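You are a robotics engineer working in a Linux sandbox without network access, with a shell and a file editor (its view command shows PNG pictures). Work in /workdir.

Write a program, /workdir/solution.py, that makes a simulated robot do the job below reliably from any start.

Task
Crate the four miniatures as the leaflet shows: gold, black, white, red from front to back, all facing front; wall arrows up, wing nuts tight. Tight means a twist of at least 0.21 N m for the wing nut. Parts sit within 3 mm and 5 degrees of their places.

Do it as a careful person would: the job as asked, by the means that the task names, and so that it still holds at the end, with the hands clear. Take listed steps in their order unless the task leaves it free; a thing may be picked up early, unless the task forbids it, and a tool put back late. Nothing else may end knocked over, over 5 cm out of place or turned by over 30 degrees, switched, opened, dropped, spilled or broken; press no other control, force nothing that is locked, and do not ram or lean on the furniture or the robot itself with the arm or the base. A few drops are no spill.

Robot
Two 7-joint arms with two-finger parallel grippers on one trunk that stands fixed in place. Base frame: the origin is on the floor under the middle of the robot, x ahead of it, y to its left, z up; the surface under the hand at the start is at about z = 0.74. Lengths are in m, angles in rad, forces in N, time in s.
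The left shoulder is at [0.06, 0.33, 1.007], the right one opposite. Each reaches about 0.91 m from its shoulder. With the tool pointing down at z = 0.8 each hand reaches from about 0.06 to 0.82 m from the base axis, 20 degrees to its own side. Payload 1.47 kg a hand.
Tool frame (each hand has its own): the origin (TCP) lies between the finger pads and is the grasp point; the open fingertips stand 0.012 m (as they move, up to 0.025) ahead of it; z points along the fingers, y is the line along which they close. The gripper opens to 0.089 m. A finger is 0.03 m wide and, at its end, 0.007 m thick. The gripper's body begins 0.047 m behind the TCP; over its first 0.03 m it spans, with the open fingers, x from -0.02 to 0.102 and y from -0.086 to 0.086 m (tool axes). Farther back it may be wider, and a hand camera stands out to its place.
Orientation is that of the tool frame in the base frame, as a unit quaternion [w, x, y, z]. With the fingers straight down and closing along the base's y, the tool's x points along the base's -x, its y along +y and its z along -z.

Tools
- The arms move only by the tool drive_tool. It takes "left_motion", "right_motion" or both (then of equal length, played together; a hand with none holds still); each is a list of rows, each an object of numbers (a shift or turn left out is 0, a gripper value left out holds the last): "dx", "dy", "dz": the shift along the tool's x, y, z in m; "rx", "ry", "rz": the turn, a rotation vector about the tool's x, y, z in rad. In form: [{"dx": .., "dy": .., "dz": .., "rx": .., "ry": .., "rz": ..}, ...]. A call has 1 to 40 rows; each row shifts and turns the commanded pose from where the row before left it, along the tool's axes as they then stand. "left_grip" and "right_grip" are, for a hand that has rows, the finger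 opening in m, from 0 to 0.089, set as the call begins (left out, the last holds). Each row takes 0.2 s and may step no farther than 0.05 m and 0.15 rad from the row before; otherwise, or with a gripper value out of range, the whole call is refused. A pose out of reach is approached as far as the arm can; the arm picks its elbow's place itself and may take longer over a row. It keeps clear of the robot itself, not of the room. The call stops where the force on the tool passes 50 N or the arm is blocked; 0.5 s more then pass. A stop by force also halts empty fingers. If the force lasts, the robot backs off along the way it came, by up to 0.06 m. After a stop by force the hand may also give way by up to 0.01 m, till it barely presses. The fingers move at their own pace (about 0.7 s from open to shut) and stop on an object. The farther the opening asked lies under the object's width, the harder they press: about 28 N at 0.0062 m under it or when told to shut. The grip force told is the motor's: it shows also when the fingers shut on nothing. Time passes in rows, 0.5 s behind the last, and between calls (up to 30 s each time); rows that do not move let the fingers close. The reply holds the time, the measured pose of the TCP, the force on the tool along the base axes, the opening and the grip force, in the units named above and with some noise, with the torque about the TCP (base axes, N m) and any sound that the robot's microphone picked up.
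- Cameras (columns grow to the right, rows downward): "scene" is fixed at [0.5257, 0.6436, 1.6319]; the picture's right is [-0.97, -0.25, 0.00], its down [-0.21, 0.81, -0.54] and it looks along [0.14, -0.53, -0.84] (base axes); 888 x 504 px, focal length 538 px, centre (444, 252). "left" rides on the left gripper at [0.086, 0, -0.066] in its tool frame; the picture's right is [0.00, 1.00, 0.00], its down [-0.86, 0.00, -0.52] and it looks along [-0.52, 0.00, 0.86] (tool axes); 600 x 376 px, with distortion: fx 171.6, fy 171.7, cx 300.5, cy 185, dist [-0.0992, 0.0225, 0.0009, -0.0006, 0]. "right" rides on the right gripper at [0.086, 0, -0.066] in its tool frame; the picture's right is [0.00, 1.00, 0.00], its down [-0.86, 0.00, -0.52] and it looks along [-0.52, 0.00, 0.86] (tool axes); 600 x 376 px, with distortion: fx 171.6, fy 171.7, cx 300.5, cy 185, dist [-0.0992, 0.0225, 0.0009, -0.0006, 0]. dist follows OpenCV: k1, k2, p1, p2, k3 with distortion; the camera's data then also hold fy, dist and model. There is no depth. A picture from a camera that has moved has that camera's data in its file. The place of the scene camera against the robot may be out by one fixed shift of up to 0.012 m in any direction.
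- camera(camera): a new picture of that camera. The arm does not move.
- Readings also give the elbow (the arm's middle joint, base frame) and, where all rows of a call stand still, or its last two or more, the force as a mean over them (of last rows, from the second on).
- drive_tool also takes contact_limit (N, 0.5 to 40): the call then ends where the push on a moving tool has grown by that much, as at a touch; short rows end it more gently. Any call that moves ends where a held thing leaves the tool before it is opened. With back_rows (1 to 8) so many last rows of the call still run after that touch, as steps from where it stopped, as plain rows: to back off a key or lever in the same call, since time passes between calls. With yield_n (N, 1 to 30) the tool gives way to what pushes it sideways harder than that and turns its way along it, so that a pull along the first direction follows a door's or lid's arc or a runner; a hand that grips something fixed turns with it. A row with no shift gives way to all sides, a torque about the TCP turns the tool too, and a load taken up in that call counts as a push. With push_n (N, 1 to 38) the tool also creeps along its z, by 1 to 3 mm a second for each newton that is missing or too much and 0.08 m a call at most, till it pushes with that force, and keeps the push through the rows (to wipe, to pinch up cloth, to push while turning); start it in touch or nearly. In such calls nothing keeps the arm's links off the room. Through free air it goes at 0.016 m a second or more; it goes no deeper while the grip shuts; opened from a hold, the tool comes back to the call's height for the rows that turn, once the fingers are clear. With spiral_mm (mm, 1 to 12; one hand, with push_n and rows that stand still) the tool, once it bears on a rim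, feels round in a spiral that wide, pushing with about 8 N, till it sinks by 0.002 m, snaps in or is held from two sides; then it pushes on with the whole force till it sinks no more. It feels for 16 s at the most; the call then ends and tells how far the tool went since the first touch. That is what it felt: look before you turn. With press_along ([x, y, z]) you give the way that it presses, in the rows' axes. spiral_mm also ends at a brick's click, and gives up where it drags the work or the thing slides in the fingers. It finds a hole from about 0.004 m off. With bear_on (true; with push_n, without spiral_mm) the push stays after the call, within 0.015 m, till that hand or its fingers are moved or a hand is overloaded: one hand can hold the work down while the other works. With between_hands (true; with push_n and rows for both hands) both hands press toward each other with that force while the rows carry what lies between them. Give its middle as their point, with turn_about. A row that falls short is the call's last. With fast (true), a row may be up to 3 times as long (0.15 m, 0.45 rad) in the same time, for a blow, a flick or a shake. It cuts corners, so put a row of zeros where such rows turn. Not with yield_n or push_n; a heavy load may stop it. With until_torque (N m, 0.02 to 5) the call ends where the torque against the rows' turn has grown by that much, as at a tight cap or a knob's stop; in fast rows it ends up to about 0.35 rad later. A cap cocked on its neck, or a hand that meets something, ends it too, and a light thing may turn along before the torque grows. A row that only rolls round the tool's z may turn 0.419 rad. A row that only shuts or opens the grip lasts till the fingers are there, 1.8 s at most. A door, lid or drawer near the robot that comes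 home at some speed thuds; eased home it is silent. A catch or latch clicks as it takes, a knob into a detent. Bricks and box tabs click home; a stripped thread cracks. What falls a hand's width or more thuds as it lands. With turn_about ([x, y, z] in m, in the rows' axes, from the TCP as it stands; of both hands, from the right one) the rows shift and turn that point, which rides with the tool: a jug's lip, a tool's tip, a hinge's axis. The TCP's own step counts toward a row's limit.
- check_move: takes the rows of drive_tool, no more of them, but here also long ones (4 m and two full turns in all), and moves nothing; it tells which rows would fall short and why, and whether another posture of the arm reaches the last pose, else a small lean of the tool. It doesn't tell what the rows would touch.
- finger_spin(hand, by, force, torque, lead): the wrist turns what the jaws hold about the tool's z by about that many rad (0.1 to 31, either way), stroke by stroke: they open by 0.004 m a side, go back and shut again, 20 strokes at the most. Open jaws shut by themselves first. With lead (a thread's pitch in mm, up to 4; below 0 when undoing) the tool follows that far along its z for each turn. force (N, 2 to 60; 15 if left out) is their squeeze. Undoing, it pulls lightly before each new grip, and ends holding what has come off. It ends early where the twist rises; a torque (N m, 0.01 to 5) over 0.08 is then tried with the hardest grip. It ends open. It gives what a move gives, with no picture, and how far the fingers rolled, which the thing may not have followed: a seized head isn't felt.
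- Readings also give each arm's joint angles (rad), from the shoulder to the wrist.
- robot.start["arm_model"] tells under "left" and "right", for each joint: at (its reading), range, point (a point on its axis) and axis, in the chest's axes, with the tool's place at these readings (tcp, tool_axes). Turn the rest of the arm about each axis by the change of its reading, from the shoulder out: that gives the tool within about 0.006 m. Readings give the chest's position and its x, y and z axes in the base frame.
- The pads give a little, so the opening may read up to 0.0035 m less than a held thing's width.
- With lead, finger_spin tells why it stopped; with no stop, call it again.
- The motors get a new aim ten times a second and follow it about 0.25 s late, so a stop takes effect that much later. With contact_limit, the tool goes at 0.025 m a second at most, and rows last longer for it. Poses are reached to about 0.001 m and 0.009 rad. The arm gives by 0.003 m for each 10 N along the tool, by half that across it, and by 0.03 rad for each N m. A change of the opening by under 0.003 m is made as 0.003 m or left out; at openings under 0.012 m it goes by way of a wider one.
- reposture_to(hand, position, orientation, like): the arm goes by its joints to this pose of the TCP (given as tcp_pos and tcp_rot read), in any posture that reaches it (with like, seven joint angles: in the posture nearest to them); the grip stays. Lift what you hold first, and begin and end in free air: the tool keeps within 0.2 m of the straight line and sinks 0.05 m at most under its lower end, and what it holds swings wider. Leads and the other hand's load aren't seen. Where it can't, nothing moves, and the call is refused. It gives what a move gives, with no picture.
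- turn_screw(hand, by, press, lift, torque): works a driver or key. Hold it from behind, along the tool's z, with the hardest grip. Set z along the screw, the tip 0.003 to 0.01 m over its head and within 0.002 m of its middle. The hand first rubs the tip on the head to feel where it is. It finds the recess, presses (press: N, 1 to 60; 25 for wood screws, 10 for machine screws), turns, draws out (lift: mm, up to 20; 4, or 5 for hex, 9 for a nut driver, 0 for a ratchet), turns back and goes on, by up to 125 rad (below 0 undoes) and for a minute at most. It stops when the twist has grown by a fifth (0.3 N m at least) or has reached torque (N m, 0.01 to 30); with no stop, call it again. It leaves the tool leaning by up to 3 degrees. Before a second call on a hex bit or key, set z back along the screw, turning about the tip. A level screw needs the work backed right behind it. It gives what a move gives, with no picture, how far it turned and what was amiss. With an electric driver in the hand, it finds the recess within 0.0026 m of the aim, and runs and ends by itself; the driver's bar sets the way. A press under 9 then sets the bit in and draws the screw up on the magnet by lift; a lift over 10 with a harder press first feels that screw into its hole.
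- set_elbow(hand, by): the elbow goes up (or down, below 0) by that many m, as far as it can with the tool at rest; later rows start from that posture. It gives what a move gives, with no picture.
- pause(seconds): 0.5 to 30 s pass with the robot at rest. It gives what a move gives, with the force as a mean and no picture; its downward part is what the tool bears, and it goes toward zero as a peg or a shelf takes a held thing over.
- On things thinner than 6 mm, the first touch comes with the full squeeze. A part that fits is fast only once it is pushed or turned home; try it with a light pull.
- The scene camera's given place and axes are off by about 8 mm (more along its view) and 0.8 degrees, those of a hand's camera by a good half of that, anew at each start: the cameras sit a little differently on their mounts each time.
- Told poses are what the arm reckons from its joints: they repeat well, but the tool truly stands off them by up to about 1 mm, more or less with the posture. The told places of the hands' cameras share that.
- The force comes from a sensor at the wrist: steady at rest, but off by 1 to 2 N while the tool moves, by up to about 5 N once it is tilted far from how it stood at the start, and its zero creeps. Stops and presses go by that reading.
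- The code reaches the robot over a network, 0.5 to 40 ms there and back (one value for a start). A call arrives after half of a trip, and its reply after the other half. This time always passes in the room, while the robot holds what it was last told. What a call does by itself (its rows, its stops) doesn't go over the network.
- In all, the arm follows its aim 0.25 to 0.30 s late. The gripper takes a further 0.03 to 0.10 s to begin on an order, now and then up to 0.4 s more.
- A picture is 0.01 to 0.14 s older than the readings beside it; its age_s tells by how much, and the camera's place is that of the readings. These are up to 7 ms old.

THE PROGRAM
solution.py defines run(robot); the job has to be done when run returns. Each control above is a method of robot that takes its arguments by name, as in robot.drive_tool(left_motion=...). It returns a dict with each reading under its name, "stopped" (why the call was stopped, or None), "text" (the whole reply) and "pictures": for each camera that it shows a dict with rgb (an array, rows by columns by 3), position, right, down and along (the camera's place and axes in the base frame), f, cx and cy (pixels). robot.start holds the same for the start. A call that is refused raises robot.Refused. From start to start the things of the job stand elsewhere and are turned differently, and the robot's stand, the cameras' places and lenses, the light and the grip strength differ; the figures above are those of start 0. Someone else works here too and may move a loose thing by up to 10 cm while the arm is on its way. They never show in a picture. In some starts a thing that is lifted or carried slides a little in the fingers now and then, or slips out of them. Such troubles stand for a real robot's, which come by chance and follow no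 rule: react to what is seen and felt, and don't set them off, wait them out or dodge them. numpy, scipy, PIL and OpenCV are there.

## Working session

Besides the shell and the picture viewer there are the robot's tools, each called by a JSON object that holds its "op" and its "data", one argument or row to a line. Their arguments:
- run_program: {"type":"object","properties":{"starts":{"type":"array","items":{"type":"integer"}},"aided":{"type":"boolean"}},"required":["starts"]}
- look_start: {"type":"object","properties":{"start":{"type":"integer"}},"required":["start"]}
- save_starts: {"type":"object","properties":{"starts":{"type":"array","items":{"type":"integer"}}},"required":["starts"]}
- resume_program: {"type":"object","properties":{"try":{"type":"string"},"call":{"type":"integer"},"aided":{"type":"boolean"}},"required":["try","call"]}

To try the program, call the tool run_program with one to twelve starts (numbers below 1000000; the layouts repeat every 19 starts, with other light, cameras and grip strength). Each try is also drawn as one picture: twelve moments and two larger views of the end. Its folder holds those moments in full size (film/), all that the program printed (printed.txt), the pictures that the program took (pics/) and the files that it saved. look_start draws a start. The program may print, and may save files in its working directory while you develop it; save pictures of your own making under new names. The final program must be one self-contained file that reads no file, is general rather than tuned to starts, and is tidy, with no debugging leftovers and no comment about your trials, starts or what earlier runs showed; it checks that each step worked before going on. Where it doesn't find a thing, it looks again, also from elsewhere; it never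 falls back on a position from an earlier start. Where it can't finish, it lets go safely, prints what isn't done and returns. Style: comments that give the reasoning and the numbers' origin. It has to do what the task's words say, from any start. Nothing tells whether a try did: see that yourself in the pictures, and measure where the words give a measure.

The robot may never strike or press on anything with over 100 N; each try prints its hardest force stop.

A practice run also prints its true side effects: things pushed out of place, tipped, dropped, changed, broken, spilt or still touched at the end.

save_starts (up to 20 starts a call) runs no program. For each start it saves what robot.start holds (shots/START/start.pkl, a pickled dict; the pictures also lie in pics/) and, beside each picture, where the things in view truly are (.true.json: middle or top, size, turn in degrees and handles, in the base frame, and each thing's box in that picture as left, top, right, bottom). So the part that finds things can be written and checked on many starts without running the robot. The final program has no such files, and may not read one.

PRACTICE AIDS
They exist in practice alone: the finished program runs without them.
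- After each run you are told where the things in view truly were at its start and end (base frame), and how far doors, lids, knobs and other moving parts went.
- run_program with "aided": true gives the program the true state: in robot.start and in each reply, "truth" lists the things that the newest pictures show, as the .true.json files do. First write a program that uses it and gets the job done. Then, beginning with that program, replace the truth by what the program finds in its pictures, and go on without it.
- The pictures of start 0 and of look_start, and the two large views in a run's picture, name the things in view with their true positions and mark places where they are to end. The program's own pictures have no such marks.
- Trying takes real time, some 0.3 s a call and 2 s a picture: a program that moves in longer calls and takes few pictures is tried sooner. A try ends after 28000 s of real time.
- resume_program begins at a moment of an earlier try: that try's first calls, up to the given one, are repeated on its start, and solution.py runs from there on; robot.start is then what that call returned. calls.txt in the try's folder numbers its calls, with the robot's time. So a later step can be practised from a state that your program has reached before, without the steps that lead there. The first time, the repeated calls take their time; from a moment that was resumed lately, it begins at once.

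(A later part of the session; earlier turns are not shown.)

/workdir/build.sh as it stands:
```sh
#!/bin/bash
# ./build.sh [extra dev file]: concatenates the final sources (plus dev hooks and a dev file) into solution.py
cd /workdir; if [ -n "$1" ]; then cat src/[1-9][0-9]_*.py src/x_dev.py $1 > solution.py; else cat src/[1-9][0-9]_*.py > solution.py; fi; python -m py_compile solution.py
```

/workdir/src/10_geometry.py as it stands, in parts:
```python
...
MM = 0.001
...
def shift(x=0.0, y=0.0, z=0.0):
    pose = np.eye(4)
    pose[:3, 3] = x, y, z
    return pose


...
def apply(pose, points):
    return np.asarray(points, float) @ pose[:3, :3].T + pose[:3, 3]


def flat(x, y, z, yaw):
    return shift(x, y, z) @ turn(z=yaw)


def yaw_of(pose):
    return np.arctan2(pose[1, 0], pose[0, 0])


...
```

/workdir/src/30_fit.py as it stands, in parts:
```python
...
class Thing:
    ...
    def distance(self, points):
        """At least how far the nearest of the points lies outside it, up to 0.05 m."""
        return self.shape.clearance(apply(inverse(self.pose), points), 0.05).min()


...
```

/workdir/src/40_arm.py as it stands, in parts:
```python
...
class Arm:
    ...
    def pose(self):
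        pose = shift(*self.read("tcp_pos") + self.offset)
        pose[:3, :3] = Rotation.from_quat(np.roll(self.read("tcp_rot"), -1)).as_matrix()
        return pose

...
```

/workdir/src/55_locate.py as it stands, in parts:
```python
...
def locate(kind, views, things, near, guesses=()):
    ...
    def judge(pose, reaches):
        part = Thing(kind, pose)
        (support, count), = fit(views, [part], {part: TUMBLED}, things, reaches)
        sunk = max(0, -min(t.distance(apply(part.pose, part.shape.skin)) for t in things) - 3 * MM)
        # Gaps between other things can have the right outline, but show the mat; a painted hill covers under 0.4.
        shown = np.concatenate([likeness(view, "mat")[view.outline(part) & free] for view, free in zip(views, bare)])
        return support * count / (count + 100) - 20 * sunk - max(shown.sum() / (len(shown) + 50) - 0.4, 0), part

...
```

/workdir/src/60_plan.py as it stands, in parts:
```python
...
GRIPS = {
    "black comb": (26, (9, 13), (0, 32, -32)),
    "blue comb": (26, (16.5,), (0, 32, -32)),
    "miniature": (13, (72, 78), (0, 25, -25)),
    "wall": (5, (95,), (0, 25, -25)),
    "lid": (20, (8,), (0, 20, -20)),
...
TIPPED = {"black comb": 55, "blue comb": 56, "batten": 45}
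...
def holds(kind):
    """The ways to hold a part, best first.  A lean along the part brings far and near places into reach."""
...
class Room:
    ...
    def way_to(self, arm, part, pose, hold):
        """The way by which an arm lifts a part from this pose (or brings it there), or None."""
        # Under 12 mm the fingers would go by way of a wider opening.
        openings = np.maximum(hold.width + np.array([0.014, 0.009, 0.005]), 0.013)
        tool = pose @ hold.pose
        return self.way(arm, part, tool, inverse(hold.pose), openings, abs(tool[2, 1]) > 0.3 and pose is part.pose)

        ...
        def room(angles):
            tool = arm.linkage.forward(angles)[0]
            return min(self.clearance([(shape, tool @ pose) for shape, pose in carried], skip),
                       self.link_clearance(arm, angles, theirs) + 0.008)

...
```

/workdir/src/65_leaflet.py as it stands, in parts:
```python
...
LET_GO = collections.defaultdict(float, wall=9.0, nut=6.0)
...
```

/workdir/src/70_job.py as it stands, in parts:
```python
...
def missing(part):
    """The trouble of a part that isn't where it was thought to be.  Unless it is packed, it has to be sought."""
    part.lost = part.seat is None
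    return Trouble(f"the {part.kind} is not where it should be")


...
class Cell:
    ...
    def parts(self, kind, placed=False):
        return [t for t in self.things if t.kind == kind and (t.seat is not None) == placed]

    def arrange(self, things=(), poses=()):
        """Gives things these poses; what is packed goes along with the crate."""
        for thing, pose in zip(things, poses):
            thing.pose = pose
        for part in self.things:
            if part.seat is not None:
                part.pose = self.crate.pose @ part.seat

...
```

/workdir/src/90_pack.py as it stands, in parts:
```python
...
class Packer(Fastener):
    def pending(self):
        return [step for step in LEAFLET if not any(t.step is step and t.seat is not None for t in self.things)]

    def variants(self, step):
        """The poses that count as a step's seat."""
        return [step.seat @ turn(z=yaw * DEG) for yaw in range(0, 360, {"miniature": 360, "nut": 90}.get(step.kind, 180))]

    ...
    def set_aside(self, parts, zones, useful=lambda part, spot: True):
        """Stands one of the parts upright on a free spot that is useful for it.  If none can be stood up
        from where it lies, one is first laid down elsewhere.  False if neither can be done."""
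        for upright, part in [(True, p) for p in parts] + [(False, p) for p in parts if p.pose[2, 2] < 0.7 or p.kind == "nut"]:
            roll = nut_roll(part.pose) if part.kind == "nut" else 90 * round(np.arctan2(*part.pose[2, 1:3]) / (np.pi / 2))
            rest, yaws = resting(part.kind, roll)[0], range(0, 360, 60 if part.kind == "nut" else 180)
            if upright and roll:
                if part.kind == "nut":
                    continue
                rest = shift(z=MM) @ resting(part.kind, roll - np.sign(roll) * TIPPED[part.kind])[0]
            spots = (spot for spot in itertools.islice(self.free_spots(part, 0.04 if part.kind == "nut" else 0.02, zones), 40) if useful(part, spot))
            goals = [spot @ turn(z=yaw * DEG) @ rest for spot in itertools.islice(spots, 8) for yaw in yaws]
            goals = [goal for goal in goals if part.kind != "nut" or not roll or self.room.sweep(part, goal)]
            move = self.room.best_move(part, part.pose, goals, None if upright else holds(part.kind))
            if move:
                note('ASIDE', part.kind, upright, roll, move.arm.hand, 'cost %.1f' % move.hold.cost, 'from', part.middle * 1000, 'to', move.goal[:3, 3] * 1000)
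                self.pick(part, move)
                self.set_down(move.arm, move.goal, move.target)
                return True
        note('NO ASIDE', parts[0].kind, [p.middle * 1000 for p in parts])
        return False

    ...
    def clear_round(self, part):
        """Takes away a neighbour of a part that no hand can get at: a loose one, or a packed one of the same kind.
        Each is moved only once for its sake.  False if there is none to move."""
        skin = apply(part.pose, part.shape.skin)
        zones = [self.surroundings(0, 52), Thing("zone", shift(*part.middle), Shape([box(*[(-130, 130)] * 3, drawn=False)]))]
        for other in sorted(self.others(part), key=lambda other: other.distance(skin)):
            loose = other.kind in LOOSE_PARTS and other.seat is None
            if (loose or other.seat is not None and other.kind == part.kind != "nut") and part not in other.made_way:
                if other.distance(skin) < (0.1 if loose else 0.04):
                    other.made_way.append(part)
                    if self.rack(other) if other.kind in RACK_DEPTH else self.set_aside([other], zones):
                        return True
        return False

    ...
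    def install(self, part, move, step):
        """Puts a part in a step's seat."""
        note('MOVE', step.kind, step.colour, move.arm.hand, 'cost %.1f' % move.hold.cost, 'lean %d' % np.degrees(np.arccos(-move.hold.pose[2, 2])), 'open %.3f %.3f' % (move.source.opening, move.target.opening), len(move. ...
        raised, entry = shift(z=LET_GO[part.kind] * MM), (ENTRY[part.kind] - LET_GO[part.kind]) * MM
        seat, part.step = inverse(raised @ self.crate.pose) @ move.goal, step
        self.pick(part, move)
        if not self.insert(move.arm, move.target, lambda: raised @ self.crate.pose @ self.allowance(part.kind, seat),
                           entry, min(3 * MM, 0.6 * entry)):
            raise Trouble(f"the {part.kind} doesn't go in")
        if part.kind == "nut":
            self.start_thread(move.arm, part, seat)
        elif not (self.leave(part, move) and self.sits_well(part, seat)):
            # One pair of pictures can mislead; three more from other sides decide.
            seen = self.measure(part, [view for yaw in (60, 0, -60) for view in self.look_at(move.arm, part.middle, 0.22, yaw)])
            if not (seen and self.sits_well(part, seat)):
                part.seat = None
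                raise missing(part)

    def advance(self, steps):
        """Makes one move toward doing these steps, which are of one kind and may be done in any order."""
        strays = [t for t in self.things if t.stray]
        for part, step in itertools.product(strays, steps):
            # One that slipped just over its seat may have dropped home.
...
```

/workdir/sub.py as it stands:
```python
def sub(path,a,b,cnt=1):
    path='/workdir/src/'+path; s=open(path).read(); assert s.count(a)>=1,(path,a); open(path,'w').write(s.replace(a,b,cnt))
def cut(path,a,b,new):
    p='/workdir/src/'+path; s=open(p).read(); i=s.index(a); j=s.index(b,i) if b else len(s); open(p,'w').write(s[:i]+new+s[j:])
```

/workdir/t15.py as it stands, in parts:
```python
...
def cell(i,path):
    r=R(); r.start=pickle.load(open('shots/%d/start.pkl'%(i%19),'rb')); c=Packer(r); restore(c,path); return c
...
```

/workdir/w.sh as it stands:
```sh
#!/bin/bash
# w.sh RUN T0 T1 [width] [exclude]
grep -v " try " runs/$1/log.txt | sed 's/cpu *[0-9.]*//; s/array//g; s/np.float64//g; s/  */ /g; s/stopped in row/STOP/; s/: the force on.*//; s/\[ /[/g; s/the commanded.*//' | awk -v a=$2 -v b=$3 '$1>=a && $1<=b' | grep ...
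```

```bash
cd /workdir && cat src/60_plan.py
```

```text
# ------------------------------------------------------------------ planning

# The tool in the part's frame; the shut jaws may stand closer than the width by the give.  A part that has
# to be scooped up is first raised in stages: each is the tool's pose and opening, in the frame in which it lay.
Hold = collections.namedtuple("Hold", "pose width give cost stages", defaults=[()])
# From a grasp up into free air; back is the direction in which the fingers come off the part.
Way = collections.namedtuple("Way", "poses angles opening cost back")
Move = collections.namedtuple("Move", "arm hold source lift goal target")
# Tipping a nut onto its base: the way down, the tool's poses in the nut's frame, and how the nut will stand.
Sweep = collections.namedtuple("Sweep", "arm way poses upright")

# Where the fingers take each kind of part, in mm: its width, the heights of the fingertips over
# its underside, and the places along it; best first.  Tips stay 1.5 mm or more over what it rests on.
GRIPS = {
    "black comb": (26, (9, 13), (0, 32, -32)),
    "blue comb": (26, (16.5,), (0, 32, -32)),
    "miniature": (13, (72, 78), (0, 25, -25)),
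    "wall": (5, (95,), (0, 25, -25)),
    "lid": (20, (8,), (0, 20, -20)),
    "batten": (18, (2.5,), (0, 30, -30, 62, -62)),
    "nut": (2.5, (NUT_BODY + 2, NUT_BODY + 3.5), (0,)),
}
# Set on its edge and tipped by this many degrees, a long part falls onto its next side: that is about 10 more
# than brings its middle over the edge, and leaves the lower finger clear of the mat.
TIPPED = {"black comb": 55, "blue comb": 56, "batten": 45}
PINCH = 20.0        # holds that cost this much leave it open how the part sits in the fingers
FINGER = 15.0       # half a finger's width, mm


def hold_at(rest, tips, yaw, lean, width, give, cost):
    """The hold on a part that lies in this pose, with the middle of the fingertips' edge at this point (mm)."""
    tool = pointing_down(np.array(tips) * MM, yaw, lean * DEG) @ shift(z=-tip_reach(width * MM))
    return Hold(inverse(rest) @ tool, width * MM, give * MM, cost)


@functools.lru_cache(maxsize=None)
def holds(kind):
    """The ways to hold a part, best first.  A lean along the part brings far and near places into reach."""
    width, heights, places = GRIPS[kind]
    found, give = [], 14 if "comb" in kind else 2       # foam gives by about 9 mm
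    for yaw, lean, height, along in itertools.product((0, np.pi), range(-40, 70, 10), heights, places):
        # With a lean, one corner of the tip is the lowest; it keeps that height.
        if kind != "nut" or lean == 0:
            found.append(hold_at(np.eye(4), (along, 0, height + FINGER * abs(np.sin(lean * DEG))), yaw, lean, width, give,
                                 (lean / 20) ** 2 + abs(along) / 12 + heights.index(height) - lean / 400))
    if kind == "nut":
        # Where the board's edge or a neighbour is in the way, any pinch will do to lay it elsewhere; best is one along its axis.
        # Leaning, the hand comes within 25 mm of the crate's side.
        for pose, yaw, (aside, lean) in itertools.product([resting(kind, roll)[0] for roll in RESTS[kind]], np.arange(12) * np.pi / 6,
                                                          ((0, 0), (6, 0), (-6, 0), (11, 0), (-11, 0), (-8, -25), (-4, -18))):
            tips = (aside * np.cos(yaw), aside * np.sin(yaw), 1.5 - FINGER * np.sin(lean * DEG))
            found.append(hold_at(pose, tips, yaw, lean, 32, 30, PINCH + abs(aside) / 6 - lean / 10 + 2 * abs(np.sin(yaw)) + abs(np.sin(2 * yaw))))
    elif kind in TIPPED:
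        # On its side or upside down, a long part is taken by its top, 7 to 9 mm deep.
        for roll, yaw, lean, along in itertools.product(RESTS[kind][1:], (0, np.pi), (0, 20, -20, 40), (0, 32, -32)):
            rest, (_, width, height) = resting(kind, roll)
            tips = 0.63 * height / MM + FINGER * abs(np.sin(lean * DEG)) / 2
            found.append(hold_at(rest, (along, 0, tips), yaw, lean, width / MM, give, 6 + (lean / 20) ** 2 + abs(along) / 12))
    return sorted(found, key=lambda hold: hold.cost)


def standing(kind, quarters):
    """A plate's pose as it stands on one of its edges, turned by so many quarter turns in its own plane."""
    middle, size = bulk(kind)
    return shift(z=size[2 * (1 - quarters % 2)] / 2) @ turn(y=quarters * np.pi / 2) @ shift(*-middle)


def scoop_stages(kind, quarters, hold, side, slant, reach):
    """One finger slants down past the edge of a lying plate, by this reach, and raises that edge about the opposite
    one until the plate lies along its pad.  Only then does it slide deeper, and the other finger close in by steps."""
    rest, (_, size) = standing(kind, quarters), bulk(kind)
    edge, pivot = shift(0, side * hold.width / 2, size[2 * (1 - quarters % 2)]), shift(0, side * hold.width / 2, 0)
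    tool, stages = rest @ hold.pose, []
    # In the final hold the tips' deeper corner lies this much farther over the edge.
    deeper = edge[2, 3] - apply(tool, (0, 0, tip_reach(hold.width)))[2] + FINGER * MM * abs(tool[2, 0]) - reach
    wide = (hold.width + reach * np.sin(slant)) / np.cos(slant) + 10 * MM
    # For each stage: the share of the slant that the plate is raised by, the finger's distance from it, and the opening.
    steps = [(0, 1.5 * MM, wide)] + [(share, -MM, wide) for share in (0, 0.25, 0.5, 0.75, 1)]
    steps += [(1.0, 0, opening) for opening in np.arange(wide, hold.width + 8 * MM, -0.01)] + [(1.0, 0, hold.width)]
    for share, apart, opening in steps:
        opened = shift(0, side * (apart - (opening - hold.width) / 2), deeper * (apart != 0)) @ tool @ shift(
            z=tip_reach(hold.width) - tip_reach(opening))
        stages.append((inverse(rest) @ pivot @ turn(x=side * slant * share) @ inverse(pivot)
                       @ edge @ turn(x=side * slant * (1 - share)) @ inverse(edge) @ opened, opening))
    return stages


@functools.lru_cache(maxsize=None)
def plate_holds(kind):
    """Holds all round a miniature or a wall that has fallen, best first."""
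    width, size, found = GRIPS[kind][0], bulk(kind)[1] / MM, []
    for quarters, yaw, lean, share in itertools.product(range(4), (0, np.pi), (0, 20, -20, 40, -40, 60, -60), (0, 0.5, -0.5, 1, -1)):
        length, height = size[[2, 0] if quarters % 2 else [0, 2]]
        for depth in (18, 11):
            tips = (share * (length / 2 - FINGER), 0, height - depth + FINGER * abs(np.sin(lean * DEG)) * (depth > 15))
            hold = hold_at(standing(kind, quarters), tips, yaw, lean, width, 2, (lean / 30) ** 2 + abs(share) + (18 - depth) / 5)
            found.append(hold)
            for side, slant, reach in itertools.product(SIDES, (32, 40, 48), (17, 13, 9, 6.5)) if depth > 15 and abs(lean) < 30 else ():
                found.append(hold._replace(cost=hold.cost + slant / 30 + abs(lean) / 10 + 50 / reach,
                                           stages=scoop_stages(kind, quarters, hold, side, slant * DEG, reach * MM)))
    return sorted(found, key=lambda hold: hold.cost)


class Room:
    """What is known to stand where, and ways for the arms through it."""

    ROOMY = 0.025       # kept on swings, whose exact path the robot chooses
    CLOSE = 0.0008      # kept by the fingers on straight moves

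    def __init__(self, arms):
        self.arms, self.things, self.fixtures = arms, [], []
        self.failures = []      # tool poses at which a grasp has failed
        arms[0].other, arms[1].other = arms[::-1]

    def furnish(self, board, front, right):
        """The bench, the wall on its right, the shelves (from 1.45 m) and the leaflet.  That stands anywhere
        behind the board and leans back by more than 30 degrees, so a wedge along the board is kept free."""
        back, top = MAT[0] + BOARD_RIM + 5, (1.45 - board.pose[2, 3]) / MM
        solids = (box((front / MM, 900), (-900, 900), (-60, -BOARD_THICK), drawn=False),
                  box((-1200, 900), (right / MM - 100, right / MM), (-300, 900), drawn=False),
                  box((-900, 900), (-900, 900), (top, top + 100), drawn=False),
                  slab(((back, -BOARD_THICK), (back + 190, 300), (900, 300), (900, -BOARD_THICK)), (-300, 700), drawn=False))
        self.fixtures = [Thing("fixture", board.pose, Shape([solid])) for solid in solids]

    def near(self, low, high, skip):
        """The standing things whose bounds reach into a box."""
        return [t for t in self.things + self.fixtures if t.hand is None and t not in skip
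                and (t.extent[0] < high).all() and (t.extent[1] > low).all()]

    def clearance(self, movers, skip=(), far=ROOMY):
        """How near the (shape, pose) pairs come to anything, up to far."""
        for shape, pose in movers:
            skin = apply(pose, shape.skin)
            for thing in self.near(skin.min(0) - far, skin.max(0) + far, skip):
                far = min(far, thing.shape.clearance(apply(inverse(thing.pose), skin), far).min(),
                          shape.clearance(apply(inverse(pose) @ thing.pose, thing.shape.skin), far).min())
                if far <= 0:
                    return far
        return far

    def link_clearance(self, arm, angles, theirs):
        """How near an arm's links come to the room and to the balls round the other arm."""
        balls, least = arm.linkage.bulges(angles), self.ROOMY
        for thing in self.near(balls[:, :3].min(0) - 0.1, balls[:, :3].max(0) + 0.1, ()):
            least = min(least, (thing.shape.clearance(apply(inverse(thing.pose), balls[:, :3])) - balls[:, 3]).min())
        mine = arm.hull(angles)
        return min(least, (np.linalg.norm(mine[:, None, :3] - theirs[:, :3], axis=2) - mine[:, 3:] - theirs[:, 3]).min())

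    def posture(self, arm, tool, near=None):
        """Joint angles for a tool pose with the links clear and the other arm parked, or None.
        Folded back farther than 1.2 rad at the shoulder, the robot refuses to swing."""
        angles = arm.linkage.solve(tool, near)
        clear = angles is not None and angles[1] > -1.2 and self.link_clearance(arm, angles, arm.other.parked_hull) > 0.012
        return angles if clear else None

    def way(self, arm, part, tool, carried, openings, slide_in):
        """The way by which a hand comes to this pose, with the first of the openings that fits, or None.
        carried is the part's pose on the tool on the way back, if it is to come along.  The hand comes
        straight down, or slides in along itself for the last 40 mm."""
        angles = self.posture(arm, tool)
        if angles is None:
            return None
        back = -tool[:3, 2] if slide_in else np.array([0, 0, 1.0])
        for cost, opening in enumerate(openings):
            gripper = gripper_shape(opening)
            if all(self.clearance([(gripper, shift(*z * back) @ tool)], [part], 0.003) > self.CLOSE for z in (0, 0.015)):
                break
        else:
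            return None
        # Better an arm on its own side, with the wrist's roll far from its stops, and a pose that hasn't failed.
        cost = 0.4 * cost + 15 * max(-tool[1, 3] * arm.side - 0.12, 0) + 0.3 * max(abs(angles[6]) - 2.4, 0)
        cost += 3 * sum(np.abs((tool - failed)[:3] * (1, 1, 1, 20)).max() < 0.25 for failed in self.failures)
        if part.kind == "nut" and tool[2, 3] > 0.85:        # on its stud, it will be turned clockwise
            cost += max(-arm.linkage.wrist_up * angles[6], 0)
        poses, free, inward = [tool], None, unit((arm.linkage.shoulder - tool[:3, 3]) * (1, 1, 0))
        while len(poses) < 20:
            # Straight up while that is in reach; then, once the part is free, up and toward the shoulder.
            up = 0.02 * (back if len(poses) < 3 else np.array([0, 0, 1.0]))
            for aside, step in enumerate([up, 0.02 * inward + (0, 0, 0.01)][:1 + (up[2] == 0.02)]):
                tool = shift(*step) @ poses[-1]
                movers = [(gripper, tool)] + ([] if carried is None else [(part.shape, tool @ carried)])
                higher = self.posture(arm, tool, angles)
                if higher is not None and self.clearance(movers[:1 + aside], [part], 0.005) > (0.004 if aside else self.CLOSE):
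                    cost += 0.15 * aside
                    break
            else:
                return free
            poses, angles = poses + [tool], higher
            if tool[2, 3] - poses[0][2, 3] > 0.075 and self.clearance(movers, [part]) >= self.ROOMY:
                free = Way(poses, angles, opening, cost, back)
                low = np.vstack([apply(at, shape.corners) for shape, at in movers]).min(0)
                if not self.near(np.r_[tool[:2, 3] - 0.13, low[2] - self.ROOMY], tool[:3, 3] + 0.13, [part] + self.fixtures):
                    break
        return free

    def way_to(self, arm, part, pose, hold):
        """The way by which an arm lifts a part from this pose (or brings it there), or None."""
        # Under 12 mm the fingers would go by way of a wider opening.
        openings = np.maximum(hold.width + np.array([0.014, 0.009, 0.005]), 0.013)
        tool = pose @ hold.pose
        return self.way(arm, part, tool, inverse(hold.pose), openings, abs(tool[2, 1]) > 0.3 and pose is part.pose)

    def ways_from(self, arm, part, pose, hold):
        """The way down to a part and the way up with it, or None.  They differ if it is scooped up."""
        if not hold.stages:
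            way = self.way_to(arm, part, pose, hold)
            return way and (way, way)
        (first, opening), (last, _) = hold.stages[0], hold.stages[-1]
        source = self.way(arm, part, pose @ first, None, [opening], True)
        for tool, opening in hold.stages[1:] if source else ():
            if self.posture(arm, pose @ tool) is None or self.clearance([(gripper_shape(opening), pose @ tool)], [part], 0.003) < self.CLOSE:
                return None
        raised = pose @ last @ inverse(hold.pose)
        if source and self.clearance([(part.shape, shift(z=0.02) @ raised)], [part], 0.003) > 0:
            lift = self.way(arm, part, pose @ last, inverse(hold.pose), [hold.width], False)
            return lift and (source, lift)
        return None

    def best_move(self, part, pose, goals, choices=None):
        """The cheapest way for one arm to take a part from this pose to one of the goals, or None."""
        best, least = None, np.inf
        for hold in choices or [hold for hold in holds(part.kind) if hold.cost < PINCH]:
            if hold.cost >= least:
                break
            for arm in self.arms:
                reached = [goal for goal in goals if arm.linkage.may_reach(goal @ hold.pose)]
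                tool = pose @ (hold.stages[0][0] if hold.stages else hold.pose)
                ways = reached and arm.linkage.may_reach(tool) and self.ways_from(arm, part, pose, hold)
                for goal in reached if ways else ():
                    target = self.way_to(arm, part, goal, hold)
                    if target:
                        move = Move(arm, hold, *ways, goal, target)
                        cost = hold.cost + move.source.cost + target.cost + 0.1 * np.abs(move.lift.angles - target.angles).max()
                        if cost < least and self.joins(part, move):
                            best, least = move, cost
                        if len(goals) > 4:
                            break
            least -= 0.05 if best else 0        # a fair move ends the search soon
        return best

    def sweep(self, nut, pose):
        """How a lying nut can be tipped onto its base, or None.  One finger goes edge first between the wings and
        pushes the body 11.5 mm up: well over its middle, so that it tips before it slides, and over it once it stands."""
        spot = pose @ inverse(resting("nut", nut_roll(pose))[0])
        upright, farther = spot @ shift(y=0.016), spot @ shift(y=0.021)
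        carried = any(t.distance(farther[None, :3, 3]) < MM for t in self.things + self.fixtures if t is not nut)
        if not carried or self.clearance([(nut.shape, shift(z=2 * MM) @ at) for at in (upright, farther)], [nut], MM) < MM:
            return None
        found = []
        for arm, yaw, side in itertools.product(self.arms, (np.pi / 2, -np.pi / 2), SIDES):
            # The finger is 7 mm thick; opened by 30 mm, the other one stays clear of the wings.
            tools = [spot @ pointing_down((0, (edge - FINGER) * MM, height * MM), yaw) @ shift(0, 0.0185 * side, -tip_reach(0.03))
                     for edge, height in ((-9, 10), (0, 11.5), (17, 11.5))]
            way = self.way(arm, nut, tools[0], None, [0.03], False)
            if (way and self.posture(arm, tools[-1]) is not None
                    and self.clearance([(gripper_shape(0.03), tools[-1])], [nut], 0.003) > self.CLOSE):
                found.append(Sweep(arm, way, [inverse(pose) @ tool for tool in tools], inverse(pose) @ upright))
        return min(found, key=lambda sweep: sweep.way.cost, default=None)

    def joins(self, part, move):
        """Whether there are routes to the one way, and with the part from there to the other."""
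        arm, empty = move.arm, [(gripper_shape(move.source.opening), np.eye(4))]
        loaded = empty + [(part.shape, inverse(move.hold.pose))]
        return (self.route(arm, arm.park, move.source.angles, empty, arm.other.parked_hull)
                and self.route(arm, move.lift.angles, move.target.angles, loaded, arm.other.parked_hull, [part]))

    def route(self, arm, start, goal, carried, theirs, skip=(), share=1.0):
        """Postures that lead from start to goal with room all round, or None.  carried lists the
        (shape, pose) pairs on the tool; share is how much of the usual room will do.
        Raising the shoulder gives the detours."""
        def room(angles):
            tool = arm.linkage.forward(angles)[0]
            return min(self.clearance([(shape, tool @ pose) for shape, pose in carried], skip),
                       self.link_clearance(arm, angles, theirs) + 0.008)

        def free(a, b):
            count = int(np.abs((b - a) * (12, 12, 8, 10, 6, 6, 4)).max()) + 1
            return all(room(a + (b - a) * (k + 1) / count) > needed for k in range(count))

        needed, raised = share * min(0.018, 0.8 * room(start), 0.8 * room(goal)), -np.eye(7)[1]
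        options = [[]] + [vias for up in (0.15, -0.1, 0.3, 0.5) for vias in (
            [(start + goal) / 2 + up * raised], [start + up * raised], [goal + up * raised],
            [start + up * raised, goal + up * raised])] + [[arm.park], [start + 0.3 * raised, arm.park, goal + 0.3 * raised]]
        for vias in options:
            if all(via[1] > -1.25 for via in vias) and all(map(free, [start] + vias, vias + [goal])):
                return vias + [goal]
        return None

    def camera_posture(self, arm, point, distance, yaw):
        """A posture from which the camera looks down at a point, about as asked; or None."""
        for farther, aside, lean in itertools.product((1, 1.15, 1.35), (0, 25, -25, 55, -55), (20, 5, 35, -10, 50)):
            tool = pointing_down((0, 0, 0), yaw + aside * DEG, lean * DEG)
            camera = tool @ TOLD_MOUNT
            tool[:3, 3] = point - camera[:3, 3] - farther * distance * camera[:3, 2]
            angles = self.posture(arm, tool)
            # Close by its own shoulder the arm can't swing on.
            if angles is not None and abs(angles[0]) < 1.5 and self.clearance([(gripper_shape(arm.opening), tool)]) >= self.ROOMY:
                return angles
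        return None

    def watch_postures(self, arm, point, theirs):
        """Postures, nearest first, from which the camera sees a point from the front corner on the arm's own
        side.  The hand stands upright enough to fit in there; the point lies toward the wide picture's side."""
        for distance, bearing, mirror in itertools.product((0.17, 0.2, 0.24, 0.28, 0.33), (50, 65, 35, 80), SIDES):
            yaw = np.pi - arm.side * bearing * DEG
            away = turn(z=yaw)[:3, 0]
            tool = turn(*30 * DEG * np.cross((0, 0, 1), away)) @ pointing_down((0, 0, 0), yaw + mirror * np.pi / 2, 20 * DEG)
            tool[:3, 3] = point + distance * (away + (0, 0, 0.55)) - (tool @ TOLD_MOUNT)[:3, 3]
            angles = self.posture(arm, tool)
            if (angles is not None and self.link_clearance(arm, angles, theirs) > 0.02
                    and self.clearance([(gripper_shape(arm.opening), tool)]) >= self.ROOMY):
                yield angles
```

```bash
cd /workdir && cat t15.py; cat dry.sh; sed -n '176,196p;286,292p' runs/037_start111/log.txt | cut -c1-170
```

```text
# offline planning test: t15.py RUNDIR... (uses survey.pkl)
from t14 import *
exec(open('src/x_dev.py').read().replace("with open('log.txt','a') as f: print(","print(").replace(",file=f)",")").replace("Arm.view=_v",""))
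import dev; dev.note=lambda *a: print(*a) if a[0][0]!=' ' and a[0] not in('SAVE','HOME','PULL') and (V or a[0]!='MOVE') and not (a[0]=='ASIDE' and a[1]=='nut' and a[2] and not V) else None
V=os.environ.get('V')
def cell(i,path):
    r=R(); r.start=pickle.load(open('shots/%d/start.pkl'%(i%19),'rb')); c=Packer(r); restore(c,path); return c
class Dry(Packer):
    def pick(s,p,m): s.p=p; p.move=m; p.stray=False; p.seat=None
    def set_down(s,arm,goal,way):
        p=s.p; p.pose=goal
        if p.kind in TIPPED and abs(goal[2,:3]).max()<.99:
            r=90*round(np.arctan2(*p.pose[2,1:3])/(np.pi/2)-.01*np.sign(p.pose[2,1])); p.pose=flat(*p.middle[:2],s.board.pose[2,3],yaw_of(p.pose))@resting(p.kind,r)[0]
        p.stray=p.kind in RACK_DEPTH and goal[2,2]<.9
    def look_closer(s,p): p.vague=False; bed(p,s.board)
    def stand_up(s,p):
        s.look_closer(p); w=nut_roll(p.pose) and s.room.sweep(p,p.pose)
        if w: p.pose=p.pose@w.upright
        elif nut_roll(p.pose): print('NOTIP',np.round(p.middle[:2]*1000))
        return bool(w)
    def leave(s,p,m): p.seat=inverse(s.crate.pose)@shift(z=-LET_GO[p.kind]*MM)@m.goal; s.arrange(); return True
    def look_at(s,*a): return []
    def follow_crate(s,*a): pass
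    def start_thread(s,a,p,seat): p.seat=seat; s.arrange()
    def screw_down(s,p): p.tight=True
    def persist(s,f,*a): return f(*a)
    def insert(s,a,way,place,entry,enough):
        p=s.p; m=p.move; a.held=p; p.hand=a.hand; p.pose=inverse(m.hold.pose)
        low=a.linkage.solve(way.poses[0],way.angles); th=np.vstack([a.hull(way.angles),a.hull(low)]); pt=place()[:3,3]+(0,0,entry)
        for q in itertools.islice(s.room.watch_postures(a.other,pt,th),4):
            r=s.room.route(a.other,a.other.park,q,[(gripper_shape(.04),np.eye(4))],a.hull(way.angles))
            if r: break
        else: print('   NO WATCH',p.kind)
        a.held=p.hand=None; return True
    def drag(s,p,g):
        m=s.room.best_move(p,p.pose,[g@p.seat]); m or print('   NO DRAG'); s.arrange([s.crate],[g])
if __name__=='__main__':
  for d in sys.argv[1:]:
    n=int(d.split('start')[1]); c=cell(n,d+'/survey.pkl'); c.__class__=Dry; print('layout',n%19,d); t0=time.time()
    for t,k in zip(c.parts('miniature'),('black','red','gold','white')): t.colour=k
    if d[-2:]=='45': c.parts('nut')[3].pose=flat(.5849,-.4033,.74,-1.7)@resting('nut',90)[0]
    for t in c.things:
        if t.kind in GRIPS or t.kind=='crate': bed(t,c.board)
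    try: c.fill(c.crate.pose)
    except Exception as e: print('  FAIL',19-len(c.pending()),repr(e) if isinstance(e,Trouble) else traceback.format_exc()[-300:])
    print('cpu %.0f'%(time.time()-t0))
#!/bin/bash
# dry planning over all layouts (or the given ones)
L=$(cut -d' ' -f2 layouts.txt); [ -n "$1" ] && L=$(for k in "$@"; do awk -v k=$k '$1==k{print $2}' layouts.txt; done); N=$(echo $L | wc -w); H=$(( (N+1)/2 ))
(timeout 560 python t15.py $(echo $L | cut -d' ' -f1-$H) > d1.txt 2>&1 & [ $N -gt 1 ] && timeout 560 python t15.py $(echo $L | cut -d' ' -f$((H+1))-) > d2.txt 2>&1 || : > d2.txt; wait)
cat d1.txt d2.txt | sed 's/  */ /g; s/array//g; s/\.[0-9]*//g; s/ True//; s/cost [0-9]* //; s/ 7[456][0-9] *\]/]/g; s/, 7[456][0-9] *\]/]/g' | cut -c1-120 | grep -v "ASIDE nut" | awk '/^layout/{printf "\n%s ",$2; next}{printf "| %s ",$0}' | cut -c1-${W:-330}
 670.2 cpu 65.3     blue comb 0.87 267 [  1.1  -41.01 107.86 -22.93   0.39   0.21]
 670.2 cpu 65.3    PLACED blue comb off 1.3 mm 1.3 deg [635.06  44.75 868.76]
 670.2 cpu 65.3 SAVE step7
 670.2 cpu 65.3 PULL 0.08
 670.2 cpu 71.9 ASIDE batten True 0 left cost 0.0 from [445.68  85.45 754.94] to [435.88 -14.91 748.94]
 693.2 cpu 72.0    confirm 0.85 158 [ 0.89  0.47 -0.62  0.   -0.44 -2.19] views 78
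 698.7 cpu 72.0    down [-0.03  0.03  0.23  4.24  0.98 -2.27] [0.1 0.4 0.6] None q3 0.03
 699.9 cpu 72.0    shut 18.0 [0.1 0.6 0.6] 27.4
 701.8 cpu 72.0    lifted [0.2 0.1 0.5] 0.018
 724.0 cpu 72.0    stop [ 0.46 -0.27 -0.72] [0.2 0.1 0.8]
 724.0 cpu 72.0    lowered [ 0.46 -0.27 -0.72] [0.2 0.1 0.8] q3 0.11
 725.0 cpu 72.0    open [0.6 0.5 0.7]
 731.2 cpu 77.9 ASIDE batten True 0 right cost 0.0 from [497.57  85.53 754.94] to [595.98 -64.6  748.94]
 750.8 cpu 77.9    confirm 0.89 158 [-0.31 -0.4  -0.29  0.03 -0.04  1.16] views 79
 756.3 cpu 77.9    down [-0.09 -0.43  0.16 -4.27 -1.46  0.81] [ 0.   0.1 -0.3] None q3 0.05
 757.3 cpu 77.9    shut 18.0 [ 0.   0.  -0.2] 28.2
 759.2 cpu 77.9    lifted [-0.4 -0.2 -0.5] 0.018
 780.9 cpu 78.0    stop [ 0.45 -0.17 -0.39] [ 0.  -0.1  0.6]
 780.9 cpu 78.0    lowered [ 0.45 -0.17 -0.39] [ 0.  -0.1  0.6] q3 0.01
 781.9 cpu 78.0    open [-0.2 -0.1  0. ]
 788.4 cpu 78.1 MOVE wall None left cost 0.0 lean 0 open 0.019 0.019 8 9 from [455.36 434.66 804.94]
1092.5 cpu 86.3    crate 0.73 860 1 [ 0.08  0.33 -1.27  0.38 -1.21 -1.09] views [115, 116]
1092.5 cpu 86.5     lid 0.69 876 [   0.21   -0.54  135.97    2.79   -8.89 3138.46]
1092.5 cpu 86.5    PLACED lid off 2.1 mm 0.4 deg [565.01  84.62 897.59]
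1092.5 cpu 86.5 SAVE step12
1092.5 cpu213.3 NO ASIDE batten [array([436.25, -15.17, 754.21]), array([596.46, -64.85, 754.54])]
1092.5 cpu213.5 MOVE batten None right cost 0.9 lean 19 open 0.032 0.032 11 5 from [436.25 -15.17 754.21]
1137.0 cpu213.6    confirm 0.85 158 [-1.54 -1.06  0.23 -0.07  0.14  3.86] views 117
```

```bash
cd /workdir && ./build.sh && cat t14.py | head -30; cat > t40.py <<'E'
from t15 import *
c=cell(111,'runs/037_start111/step12.pkl'); c.__class__=Dry
print(c.crate.pose[:3,3], [ (t.kind,np.round(t.middle*1000)) for t in c.things if t.seat is None and t.kind in GRIPS])
for step in c.pending()[:2]:
  goals=[shift(z=LET_GO['batten']*MM)@c.crate.pose@s for s in c.variants(step)]
  print('step',goals[0][:3,3])
  for p in c.parts('batten'):
    for arm in c.arms:
        hs=[h for h in holds('batten') if h.cost<6]
        src=[bool(c.room.way_to(arm,p,p.pose,h)) for h in hs]
        tg=[any(c.room.way_to(arm,p,g,h) for g in goals) for h in hs]
        print(np.round(p.middle*1000),arm.hand,len(hs),sum(src),sum(tg),sum(a and b for a,b in zip(src,tg)))
E
python t40.py; grep -n "dragged\|PULL" runs/037_start111/log.txt | cut -c1-150
```

```text
from dev import *
class R: pass
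def mkarms(i):
    r=R(); r.start=pickle.load(open('shots/%d/start.pkl'%i,'rb')); return [Arm(r,h) for h in('left','right')]
if __name__=='__main__':
  for a in mkarms(0):
    L=a.linkage; print(a.hand,'park',a.park,'hand',L.hand,L.points,L.range.T)
    for lean in(0,30,60):
      for z in (.8,1.):
        for r in np.arange(.9,.5,-.005):
            T=pointing_down((.06+r,L.shoulder[1],z),0,lean*DEG); L.stretch=2
            if L.solve(T) is not None: print(lean,z,round(r,3),np.linalg.norm(T[:3,3]-L.hand*T[:3,2]-L.shoulder)); break
    break
  print([ (k,len(holds(k))) for k in GRIPS],len(gripper_shape(.03).skin),{k:len(s.skin) for k,s in SHAPES.items()})
[0.57 0.09 0.75] [('batten', array([436., -15., 754.])), ('batten', array([596., -65., 755.])), ('nut', array([ 482., -363.,  747.])), ('nut', array([ 476., -220.,  758.])), ('nut', array([ 476., -170.,  758.])), ('nut', array([ 476., -319.,  758.]))]
step [0.56 0.17 0.89]
[436. -15. 754.] left 58 20 0 0
[436. -15. 754.] right 58 20 0 0
[596. -65. 755.] left 58 0 0 0
[596. -65. 755.] right 58 2 0 0
step [0.57 0.   0.89]
[436. -15. 754.] left 58 20 58 20
[436. -15. 754.] right 58 20 58 20
[596. -65. 755.] left 58 0 58 0
[596. -65. 755.] right 58 2 58 2
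60: 243.7 cpu 48.6 PULL 0.08
179: 670.2 cpu 65.3 PULL 0.08
218: 872.1 cpu 79.9    dragged [-78.88  -0.12  -1.5   -0.07  -1.74  -0.35] [-73.9   0.    2.8] [7.6 1.3 2. ] [-0.03 -0.25  0.01] 0.0053 None
```

```bash
cd /workdir && cat > e1.py <<'E'
from sub import *
sub('55_locate.py','''        sunk = max(0, -min(t.distance(apply(part.pose, part.shape.skin)) for t in things) - 3 * MM)
''','''        skin = apply(part.pose, part.shape.skin)
        sunk = max(0, ground - skin[:, 2].min(), -min(t.distance(skin) for t in things) - 3 * MM)
''')
sub('90_pack.py','''                if part.kind == "nut":
                    continue
                rest = shift(z=MM)''','''                if part.kind not in TIPPED:
                    continue
                rest = shift(z=MM)''')
sub('90_pack.py','''                part.seat = None
                raise missing(part)

''','''                part.seat = None
                raise missing(part)
        if part.kind in ("lid", "batten"):      # they lie flat on their seats, and the fingers come within 2 mm of them
            part.seat = flat(*part.seat[:2, 3], seat[2, 3], yaw_of(part.seat))
            self.arrange()

''')
E
python e1.py; grep -n "def resting" -A14 src/*.py | head -40; grep -n "RESTS =" -A3 src/*.py; grep -n "def rests_plainly" -A14 src/50_find.py;  grep -n "def bed" -A14 src/50_find.py; grep -n "def rack_places" -A6 src/*.py; cat src/65_leaflet.py
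```

```text
src/50_find.py:126:def resting(kind, roll):
src/50_find.py-127-    """A part's pose over the middle of the spot on which it rests, and its size as it lies."""
src/50_find.py-128-    rolled = turn(x=roll * DEG)
src/50_find.py-129-    corners = apply(rolled, SHAPES[kind].corners)
src/50_find.py-130-    low, high = corners.min(0), corners.max(0)
src/50_find.py-131-    return shift(*-(low + high)[:2] / 2, -low[2]) @ rolled, high - low
src/50_find.py-132-
src/50_find.py-133-
src/50_find.py-134-def nut_roll(pose):
src/50_find.py-135-    """The rest that is nearest to a nut's pose."""
src/50_find.py-136-    return min(RESTS["nut"], key=lambda roll: abs(roll * DEG - np.arccos(pose[2, 2].clip(-1, 1))))
src/50_find.py-137-
src/50_find.py-138-
src/50_find.py-139-def rockings(pose):
src/50_find.py-140-    """Lying flat, a nut rocks on its round body, mostly till a wing touches at 18 degrees."""
src/50_find.py:122:RESTS = {"black comb": (0, 90, -90, 180), "blue comb": (0, 90, -90, 180), "batten": (0, 90),
src/50_find.py-123-         "lid": (0,), "crate": (0,), "nut": (0, 90, 119)}
src/50_find.py-124-
src/50_find.py-125-
166:def rests_plainly(thing, board):
167-    """Whether a part stands or lies on the board or over its edge, in a way in which its kind does by itself."""
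168-    pose = inverse(board.pose) @ thing.pose
169-    tilts = np.abs(pose[2, 1:3]) if len(RESTS.get(thing.kind, ())) > 1 else pose[2, 2]
170-    # A rack's play allows 4.5 degrees.  A narrow part's roll is measured within 10, and may be 20 over the board's edge.
171-    allowed = 6 if thing.kind not in RESTS else 25 if overhangs(thing, board) else 14
172-    return apply(pose, thing.shape.corners)[:, 2].min() < 3 * MM and np.max(tilts) > np.cos(allowed * DEG) and abs(pose[2, 0]) < 0.09
173-
174-
175-def slack_at_rest(thing, askew=False):
176-    """How far a fit may move a part that lies about.  On the board it lies level;
177-    over the board's edge it may be askew: rolled, or lying lower."""
178-    if thing.kind not in RESTS:     # in a rack it is held across, leans a little, and can slide along
179-        return np.array((0.01, 0.001, 0.0007, 0.01, 0.003, 0.005))
180-    sunk, rolled = (0.004, 0.1) if askew else (0.0007, 0.005)
185:def bed(thing, board):
186-    """A fit leaves a part up to 1 mm in or over the board; this lays it level on it.
187-    A nut's body lies on the board or on the bench; if it has rocked onto a wing, level jaws still take it."""
188-    if thing.kind == "nut":
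189-        pose = inverse(board.pose) @ thing.pose
190-        (x, y, _), body = apply(pose, [(0, 0, 9 * MM), (0, 0, NUT_BODY / 2 * MM)])
191-        ground = -BOARD_THICK * MM * ((np.abs(body[:2]) / MM - MAT).max() > BOARD_RIM)
192-        roll = nut_roll(pose)
193-        rest = turn(z=np.arctan2(pose[0, 2], -pose[1, 2]) if roll else yaw_of(pose)) @ resting("nut", roll)[0]
194-        thing.pose = board.pose @ shift(*(x, y) - apply(rest, (0, 0, 9 * MM))[:2], ground) @ rest
195-    elif not overhangs(thing, board):
196-        up = thing.pose[:3, :3].T @ board.pose[:3, 2]
197-        pose = thing.pose @ about_middle(thing, turn(*np.cross(np.round(up), up)))
198-        thing.pose = shift(z=-apply(inverse(board.pose) @ pose, thing.shape.corners)[:, 2].min()) @ pose
199-
src/50_find.py:359:def rack_places(kind, board):
src/50_find.py-360-    y = FRAME_RACK_Y if kind == "miniature" else WALL_RACK_Y
src/50_find.py-361-    return [board.pose @ flat(x * MM, y * MM, 0, -np.pi / 2) for x in RACK_X]


# ------------------------------------------------------------------ the leaflet

def seat_at(x, y, z, yaw=0):
    return flat(x * MM, y * MM, z * MM, yaw * DEG)


NUT_SEAT = POST_TOP + LID_THICK + BATTEN_THICK
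Step = collections.namedtuple("Step", "kind colour seat")
# The leaflet's steps; the front is the robot's side.  The nuts go on crosswise.
LEAFLET = ([Step("black comb", None, seat_at(0, CHANNEL * side, FLOOR)) for side in (1, -1)]
           + [Step("miniature", colour, seat_at(x, 0, FLOOR + COMB_BACK, -90))
              for colour, x in zip(("red", "white", "black", "gold"), SLOTS[::-1])]
           + [Step("blue comb", None, seat_at(0, CHANNEL * side, FLOOR + 2 * COMB_BACK + FRAME_HEIGHT - 24))
              for side in (1, -1)]
           + [Step("wall", None, seat_at(GROOVE * x, GROOVE * y, FLOOR, 90 * x))
              for x, y in ((-1, 0), (1, 0), (0, -1), (0, 1))]
           + [Step("lid", None, seat_at(0, 0, POST_TOP))]
           + [Step("batten", None, seat_at(0, STUD * side, POST_TOP + LID_THICK)) for side in (1, -1)]
           + [Step("nut", None, seat_at(STUD * x, STUD * y, NUT_SEAT)) for x, y in ((-1, -1), (1, 1), (-1, 1), (1, -1))])
# How far over their seats (mm) two kinds of part are let go.  A wall slides home in its grooves;
# any lower, the opening finger would shove the miniatures.  A nut slips down to where its thread takes.
LET_GO = collections.defaultdict(float, wall=9.0, nut=6.0)
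# How far over its seat each kind of part first meets what guides it, in mm.
ENTRY = {"black comb": 5, "miniature": 16, "blue comb": 14, "wall": POST_TOP - FLOOR,
         "lid": STUD_TOP - POST_TOP, "batten": STUD_TOP - POST_TOP - LID_THICK,
         "nut": STUD_TOP - NUT_SEAT}
```

```bash
cd /workdir && for s in 103 104 105 106 107 108 109 110 111 112; do echo "== $s"; grep -E "TROUBLE|SOUGHT|RACK|NO ASIDE|fork blocked|go failed" runs/037_start$s/log.txt | sed 's/cpu *[0-9.]*//; s/stopped in row.*//; s/\[[0-9, ]*\]$//' | cut -c1-150 | head -8; done
```

```text
== 103
 254.6  NO ASIDE batten [array([274.65, 223.69, 754.8 ])]
1351.4  TROUBLE the nut is not where it should be None [0.0319, 0.0191]
1364.3  SOUGHT nut [ 330.42 -427.44  755.59] (array([ 382.28, -448.99,  743.91]), array([0.27, 0.96, 0.  ])) 
1416.0  TROUBLE the nut is not where it should be None [0.0319, 0.0299]
1426.9  SOUGHT nut [ 380.03 -329.63  757.8 ] (array([ 368.06, -332.89,  758.53]), array([ 0.08,  0.87, -0.48])) 
2023.5  TROUBLE the nut has left the fingers 
2034.4  SOUGHT nut [ 445.27 -170.52  757.81] (array([ 445.72, -171.07,  749.2 ]), array([0., 0., 1.])) 
== 104
== 105
== 106
 135.9  TROUBLE the black comb has left the fingers 
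 147.3  SOUGHT black comb [441.28 -48.77 762.04] (array([441.24, -49.47, 748.09]), array([-0.,  0.,  1.])) 
1021.2  TROUBLE the lid has left the fingers 
1029.8  SOUGHT lid [ 629.22 -315.62  765.01] (array([ 627.69, -314.52,  754.46]), array([ 0., -0., -1.])) 
== 107
 678.0  TROUBLE the wall is not where it should be None [0.0188, 0.0397]
 693.2  SOUGHT wall [508.58 -16.83 806.6 ] (array([507.83, -16.72, 881.57]), array([-0.  ,  0.02, -1.  ])) 
1722.0  TROUBLE the nut has left the fingers 
1736.3  SOUGHT nut [ 437.65 -300.66  757.38] (array([ 433.73, -299.74,  748.68]), array([0.  , 0.01, 1.  ])) 
== 108
== 109
 767.2  TROUBLE the wall has left the fingers 
 780.5  SOUGHT wall [566.45 385.3  804.9 ] (array([566.64, 384.83, 859.81]), array([ 0.,  0., -1.])) 
1891.4  TROUBLE the nut has left the fingers stopped (right hand): the held thing left the tool; the commanded pose is now the measured one [0.0192, 0
1904.3  SOUGHT nut [ 606.03 -214.68  758.02] (array([ 567.33, -237.73,  759.15]), array([-0.02,  0.88, -0.47])) 
== 110
 231.2  SOUGHT black comb [448.32 -74.4  765.05] (array([447.97, -84.41, 745.21]), array([-0.01,  0.01,  1.  ])) 
 672.6  TROUBLE the blue comb is not where it should be None [0.0396, 0.0405]
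 686.0  SOUGHT blue comb [ 607.78 -107.75  758.64] (array([547.69, -81.08, 746.1 ]), array([-0., -0.,  1.])) 
1464.5  TROUBLE the nut is not where it should be None [0.0163, 0.0299]
1480.1  SOUGHT nut [ 450.83 -211.61  755.64] (array([ 450.72, -210.24,  746.27]), array([-0.,  0.,  1.])) 
1517.5  TROUBLE the nut is not where it should be None [0.0163, 0.0299]
1533.2  SOUGHT nut [ 451.91 -210.81  755.64] (array([ 450.63, -210.42,  746.24]), array([0.  , 0.01, 1.  ])) 
== 111
 297.0  NO ASIDE batten [array([445.68,  85.45, 754.94])]
 297.0  NO ASIDE batten [array([497.57,  85.53, 754.94])]
1092.5  NO ASIDE batten [array([436.25, -15.17, 754.21]), array([596.46, -64.85, 754.54])]
1177.2  NO ASIDE batten [array([596.46, -64.85, 754.54])]
1253.7  NO ASIDE batten [array([596.46, -64.85, 754.54])]
1325.1  NO ASIDE batten [array([596.46, -64.85, 754.54])]
1383.7  NO ASIDE batten [array([596.46, -64.85, 754.54])]
1445.7  NO ASIDE batten [array([596.46, -64.85, 754.54])]
== 112
```

```bash
cd /workdir && ./w.sh 037_start107 630 720 170 "try" | head -40; echo; ./w.sh 037_start110 1430 1560 150 "try" | head -40
```

```text
 631.2 shut 4.9 [-0.2 0.1 0.2] 26.7
 633.1 lifted [0.1 -0.1 0. ] 0.0049
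 642.7 watch True [-0.14 -0.08 0.03]
 642.7 crate 0.77 2099 1 [1.08 -0.48 0.14 0.86 -0.36 0.01] views [78, 79]
 642.7 wall 0.75 186 [0.19 -0.36 -1.13 -1.91 -5.49 -0.98]
 646.0 crate 0.77 1985 1 [0.36 0.22 -0.17 0.84 -1.45 -2.08] views [80, 81]
 646.0 wall 0.76 247 [0.13 -0.38 -0.44 -1.43 -4.74 0.04]
 657.5 lowered [0.08 -0.27 1.75] [-0.1 -0.3 -0.3] q3 0.04
 657.5 feel (0, 0)
 658.4 open [-0.4 0. 0.5]
 664.2 crate 0.77 2099 1 [0.17 0.12 0.06 0.44 -0.76 -0.34] views [82, 83]
 664.2 wall 0.71 248 [-76.4 -0.31 25.75 1.47 0.82 -1566.92]
 664.2 PLACED wall off 3.8 mm 0.2 deg [509.57 -15.54 830.16]
 678.0 crate 0.62 2503 6 [-0.77 -0.92 -0.35 0.82 -4.02 -0.77] views [84, 85, 86]
 678.0 wall 0.76 348 [-77.05 -2.53 25.85 -35.1 -14.44 -1558.96]
 678.0 PLACED wall off 3.9 mm 2.1 deg [508.58 -16.83 829.45]
 678.0 TROUBLE the wall is not where it should be None [0.0188, 0.0397]
 693.2 crate 0.72 4972 1 [-0.44 0.79 -0.6 -0.31 0.08 -0.42] views [87, 88, 89, 90, 91]
 693.2 located 0.78 (([508.86, -16.87, 825.58]), ([-0. , 0.02, -1. ]))
 693.2 SOUGHT wall [508.58 -16.83 806.6 ] (([507.83, -16.72, 881.57]), ([-0. , 0.02, -1. ])) [87, 88, 89, 90, 91]
 693.2 orient wall None [-0.03 -0.03 0.01 0.02] 
 702.2 orient wall None [-0.03 -0.03 0.01 0.02] 
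 704.7 orient wall None [-0.77 -0.77 0.76 0.76] 
 704.7 stray True
 704.7 PLACED wall off 1.9 mm 1.1 deg [508.86 -16.87 825.58]
 704.7 SAVE step8
 704.7 MOVE wall None left cost 0.2 lean 10 open 0.019 0.019 8 10 from [486.89 334.4 804.37]
 717.8 confirm 0.55 102 [-0.67 0.41 -0.12 -4.6 -0.02 0.41] views 94

1441.8 closer 0.49 [451.62 -211.24 755.64] -> [451.15 -211. 755.72] x [0.65 0.76 0. ] z [0.01 -0.01 1. ] [154, 155, 156]
1441.8 MOVE nut None left cost 0.0 lean 0 open 0.017 0.017 5 5 from [451.15 -211. 755.64]
1454.3 confirm 0.67 150 [-0.67 -0.15 -0.11 -0.3 -0.02 2.93] views 157
1460.0 down [-0.31 -0.15 0.15 0. -0. 3.51] [1.2 1. -0.1] None q3 0.00
1460.9 shut 13.6 [1. 1.1 -0.3] 28.0
1464.5 TROUBLE the nut is not where it should be None [0.0163, 0.0299]
1480.1 crate 0.71 1635 1 [-0.69 0.5 0.23 2.99 2.58 -3.12] views [158, 159, 160, 161, 162]
1480.1 nut 0.40
1480.1 SOUGHT nut [450.83 -211.61 755.64] (([450.72, -210.24, 746.27]), ([-0., 0., 1.])) [158, 159, 160, 161, 162]
1480.1 stray False
1493.8 closer 0.49 [450.75 -210.26 755.27] -> [450.99 -211. 755.8 ] x [0.63 0.77 0. ] z [0.01 -0.01 1. ] [163, 164, 165]
1493.8 MOVE nut None left cost 0.0 lean 0 open 0.017 0.017 5 5 from [450.99 -211. 755.64]
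1507.6 confirm 0.64 150 [0.73 -0.58 0.05 0.33 0.04 19.15] views 166
1513.0 down [-0.26 0.21 1.24 -0.87 1.8 2.08] [1.1 0.9 -0.3] None q3 0.04
1514.0 shut 13.6 [1.1 0.9 -0.5] 28.3
1517.5 TROUBLE the nut is not where it should be None [0.0163, 0.0299]
1533.2 crate 0.71 1667 1 [-0.32 0.61 0.12 0.17 0.71 3.16] views [167, 168, 169, 170, 171]
1533.2 nut 0.44
1533.2 SOUGHT nut [451.91 -210.81 755.64] (([450.63, -210.42, 746.24]), ([0. , 0.01, 1. ])) [167, 168, 169, 170, 171]
1533.2 stray False
1547.6 closer 0.51 [450.7 -210.49 755.24] -> [451.2 -211.31 755.82] x [0.64 0.77 -0. ] z [0.01 -0.01 1. ] [172, 173, 174]
1547.6 MOVE nut None left cost 0.0 lean 0 open 0.017 0.017 5 5 from [451.2 -211.31 755.64]
1560.0 confirm 0.65 151 [-0.28 0.12 0.03 -0.27 -0.02 2.85] views 175
```

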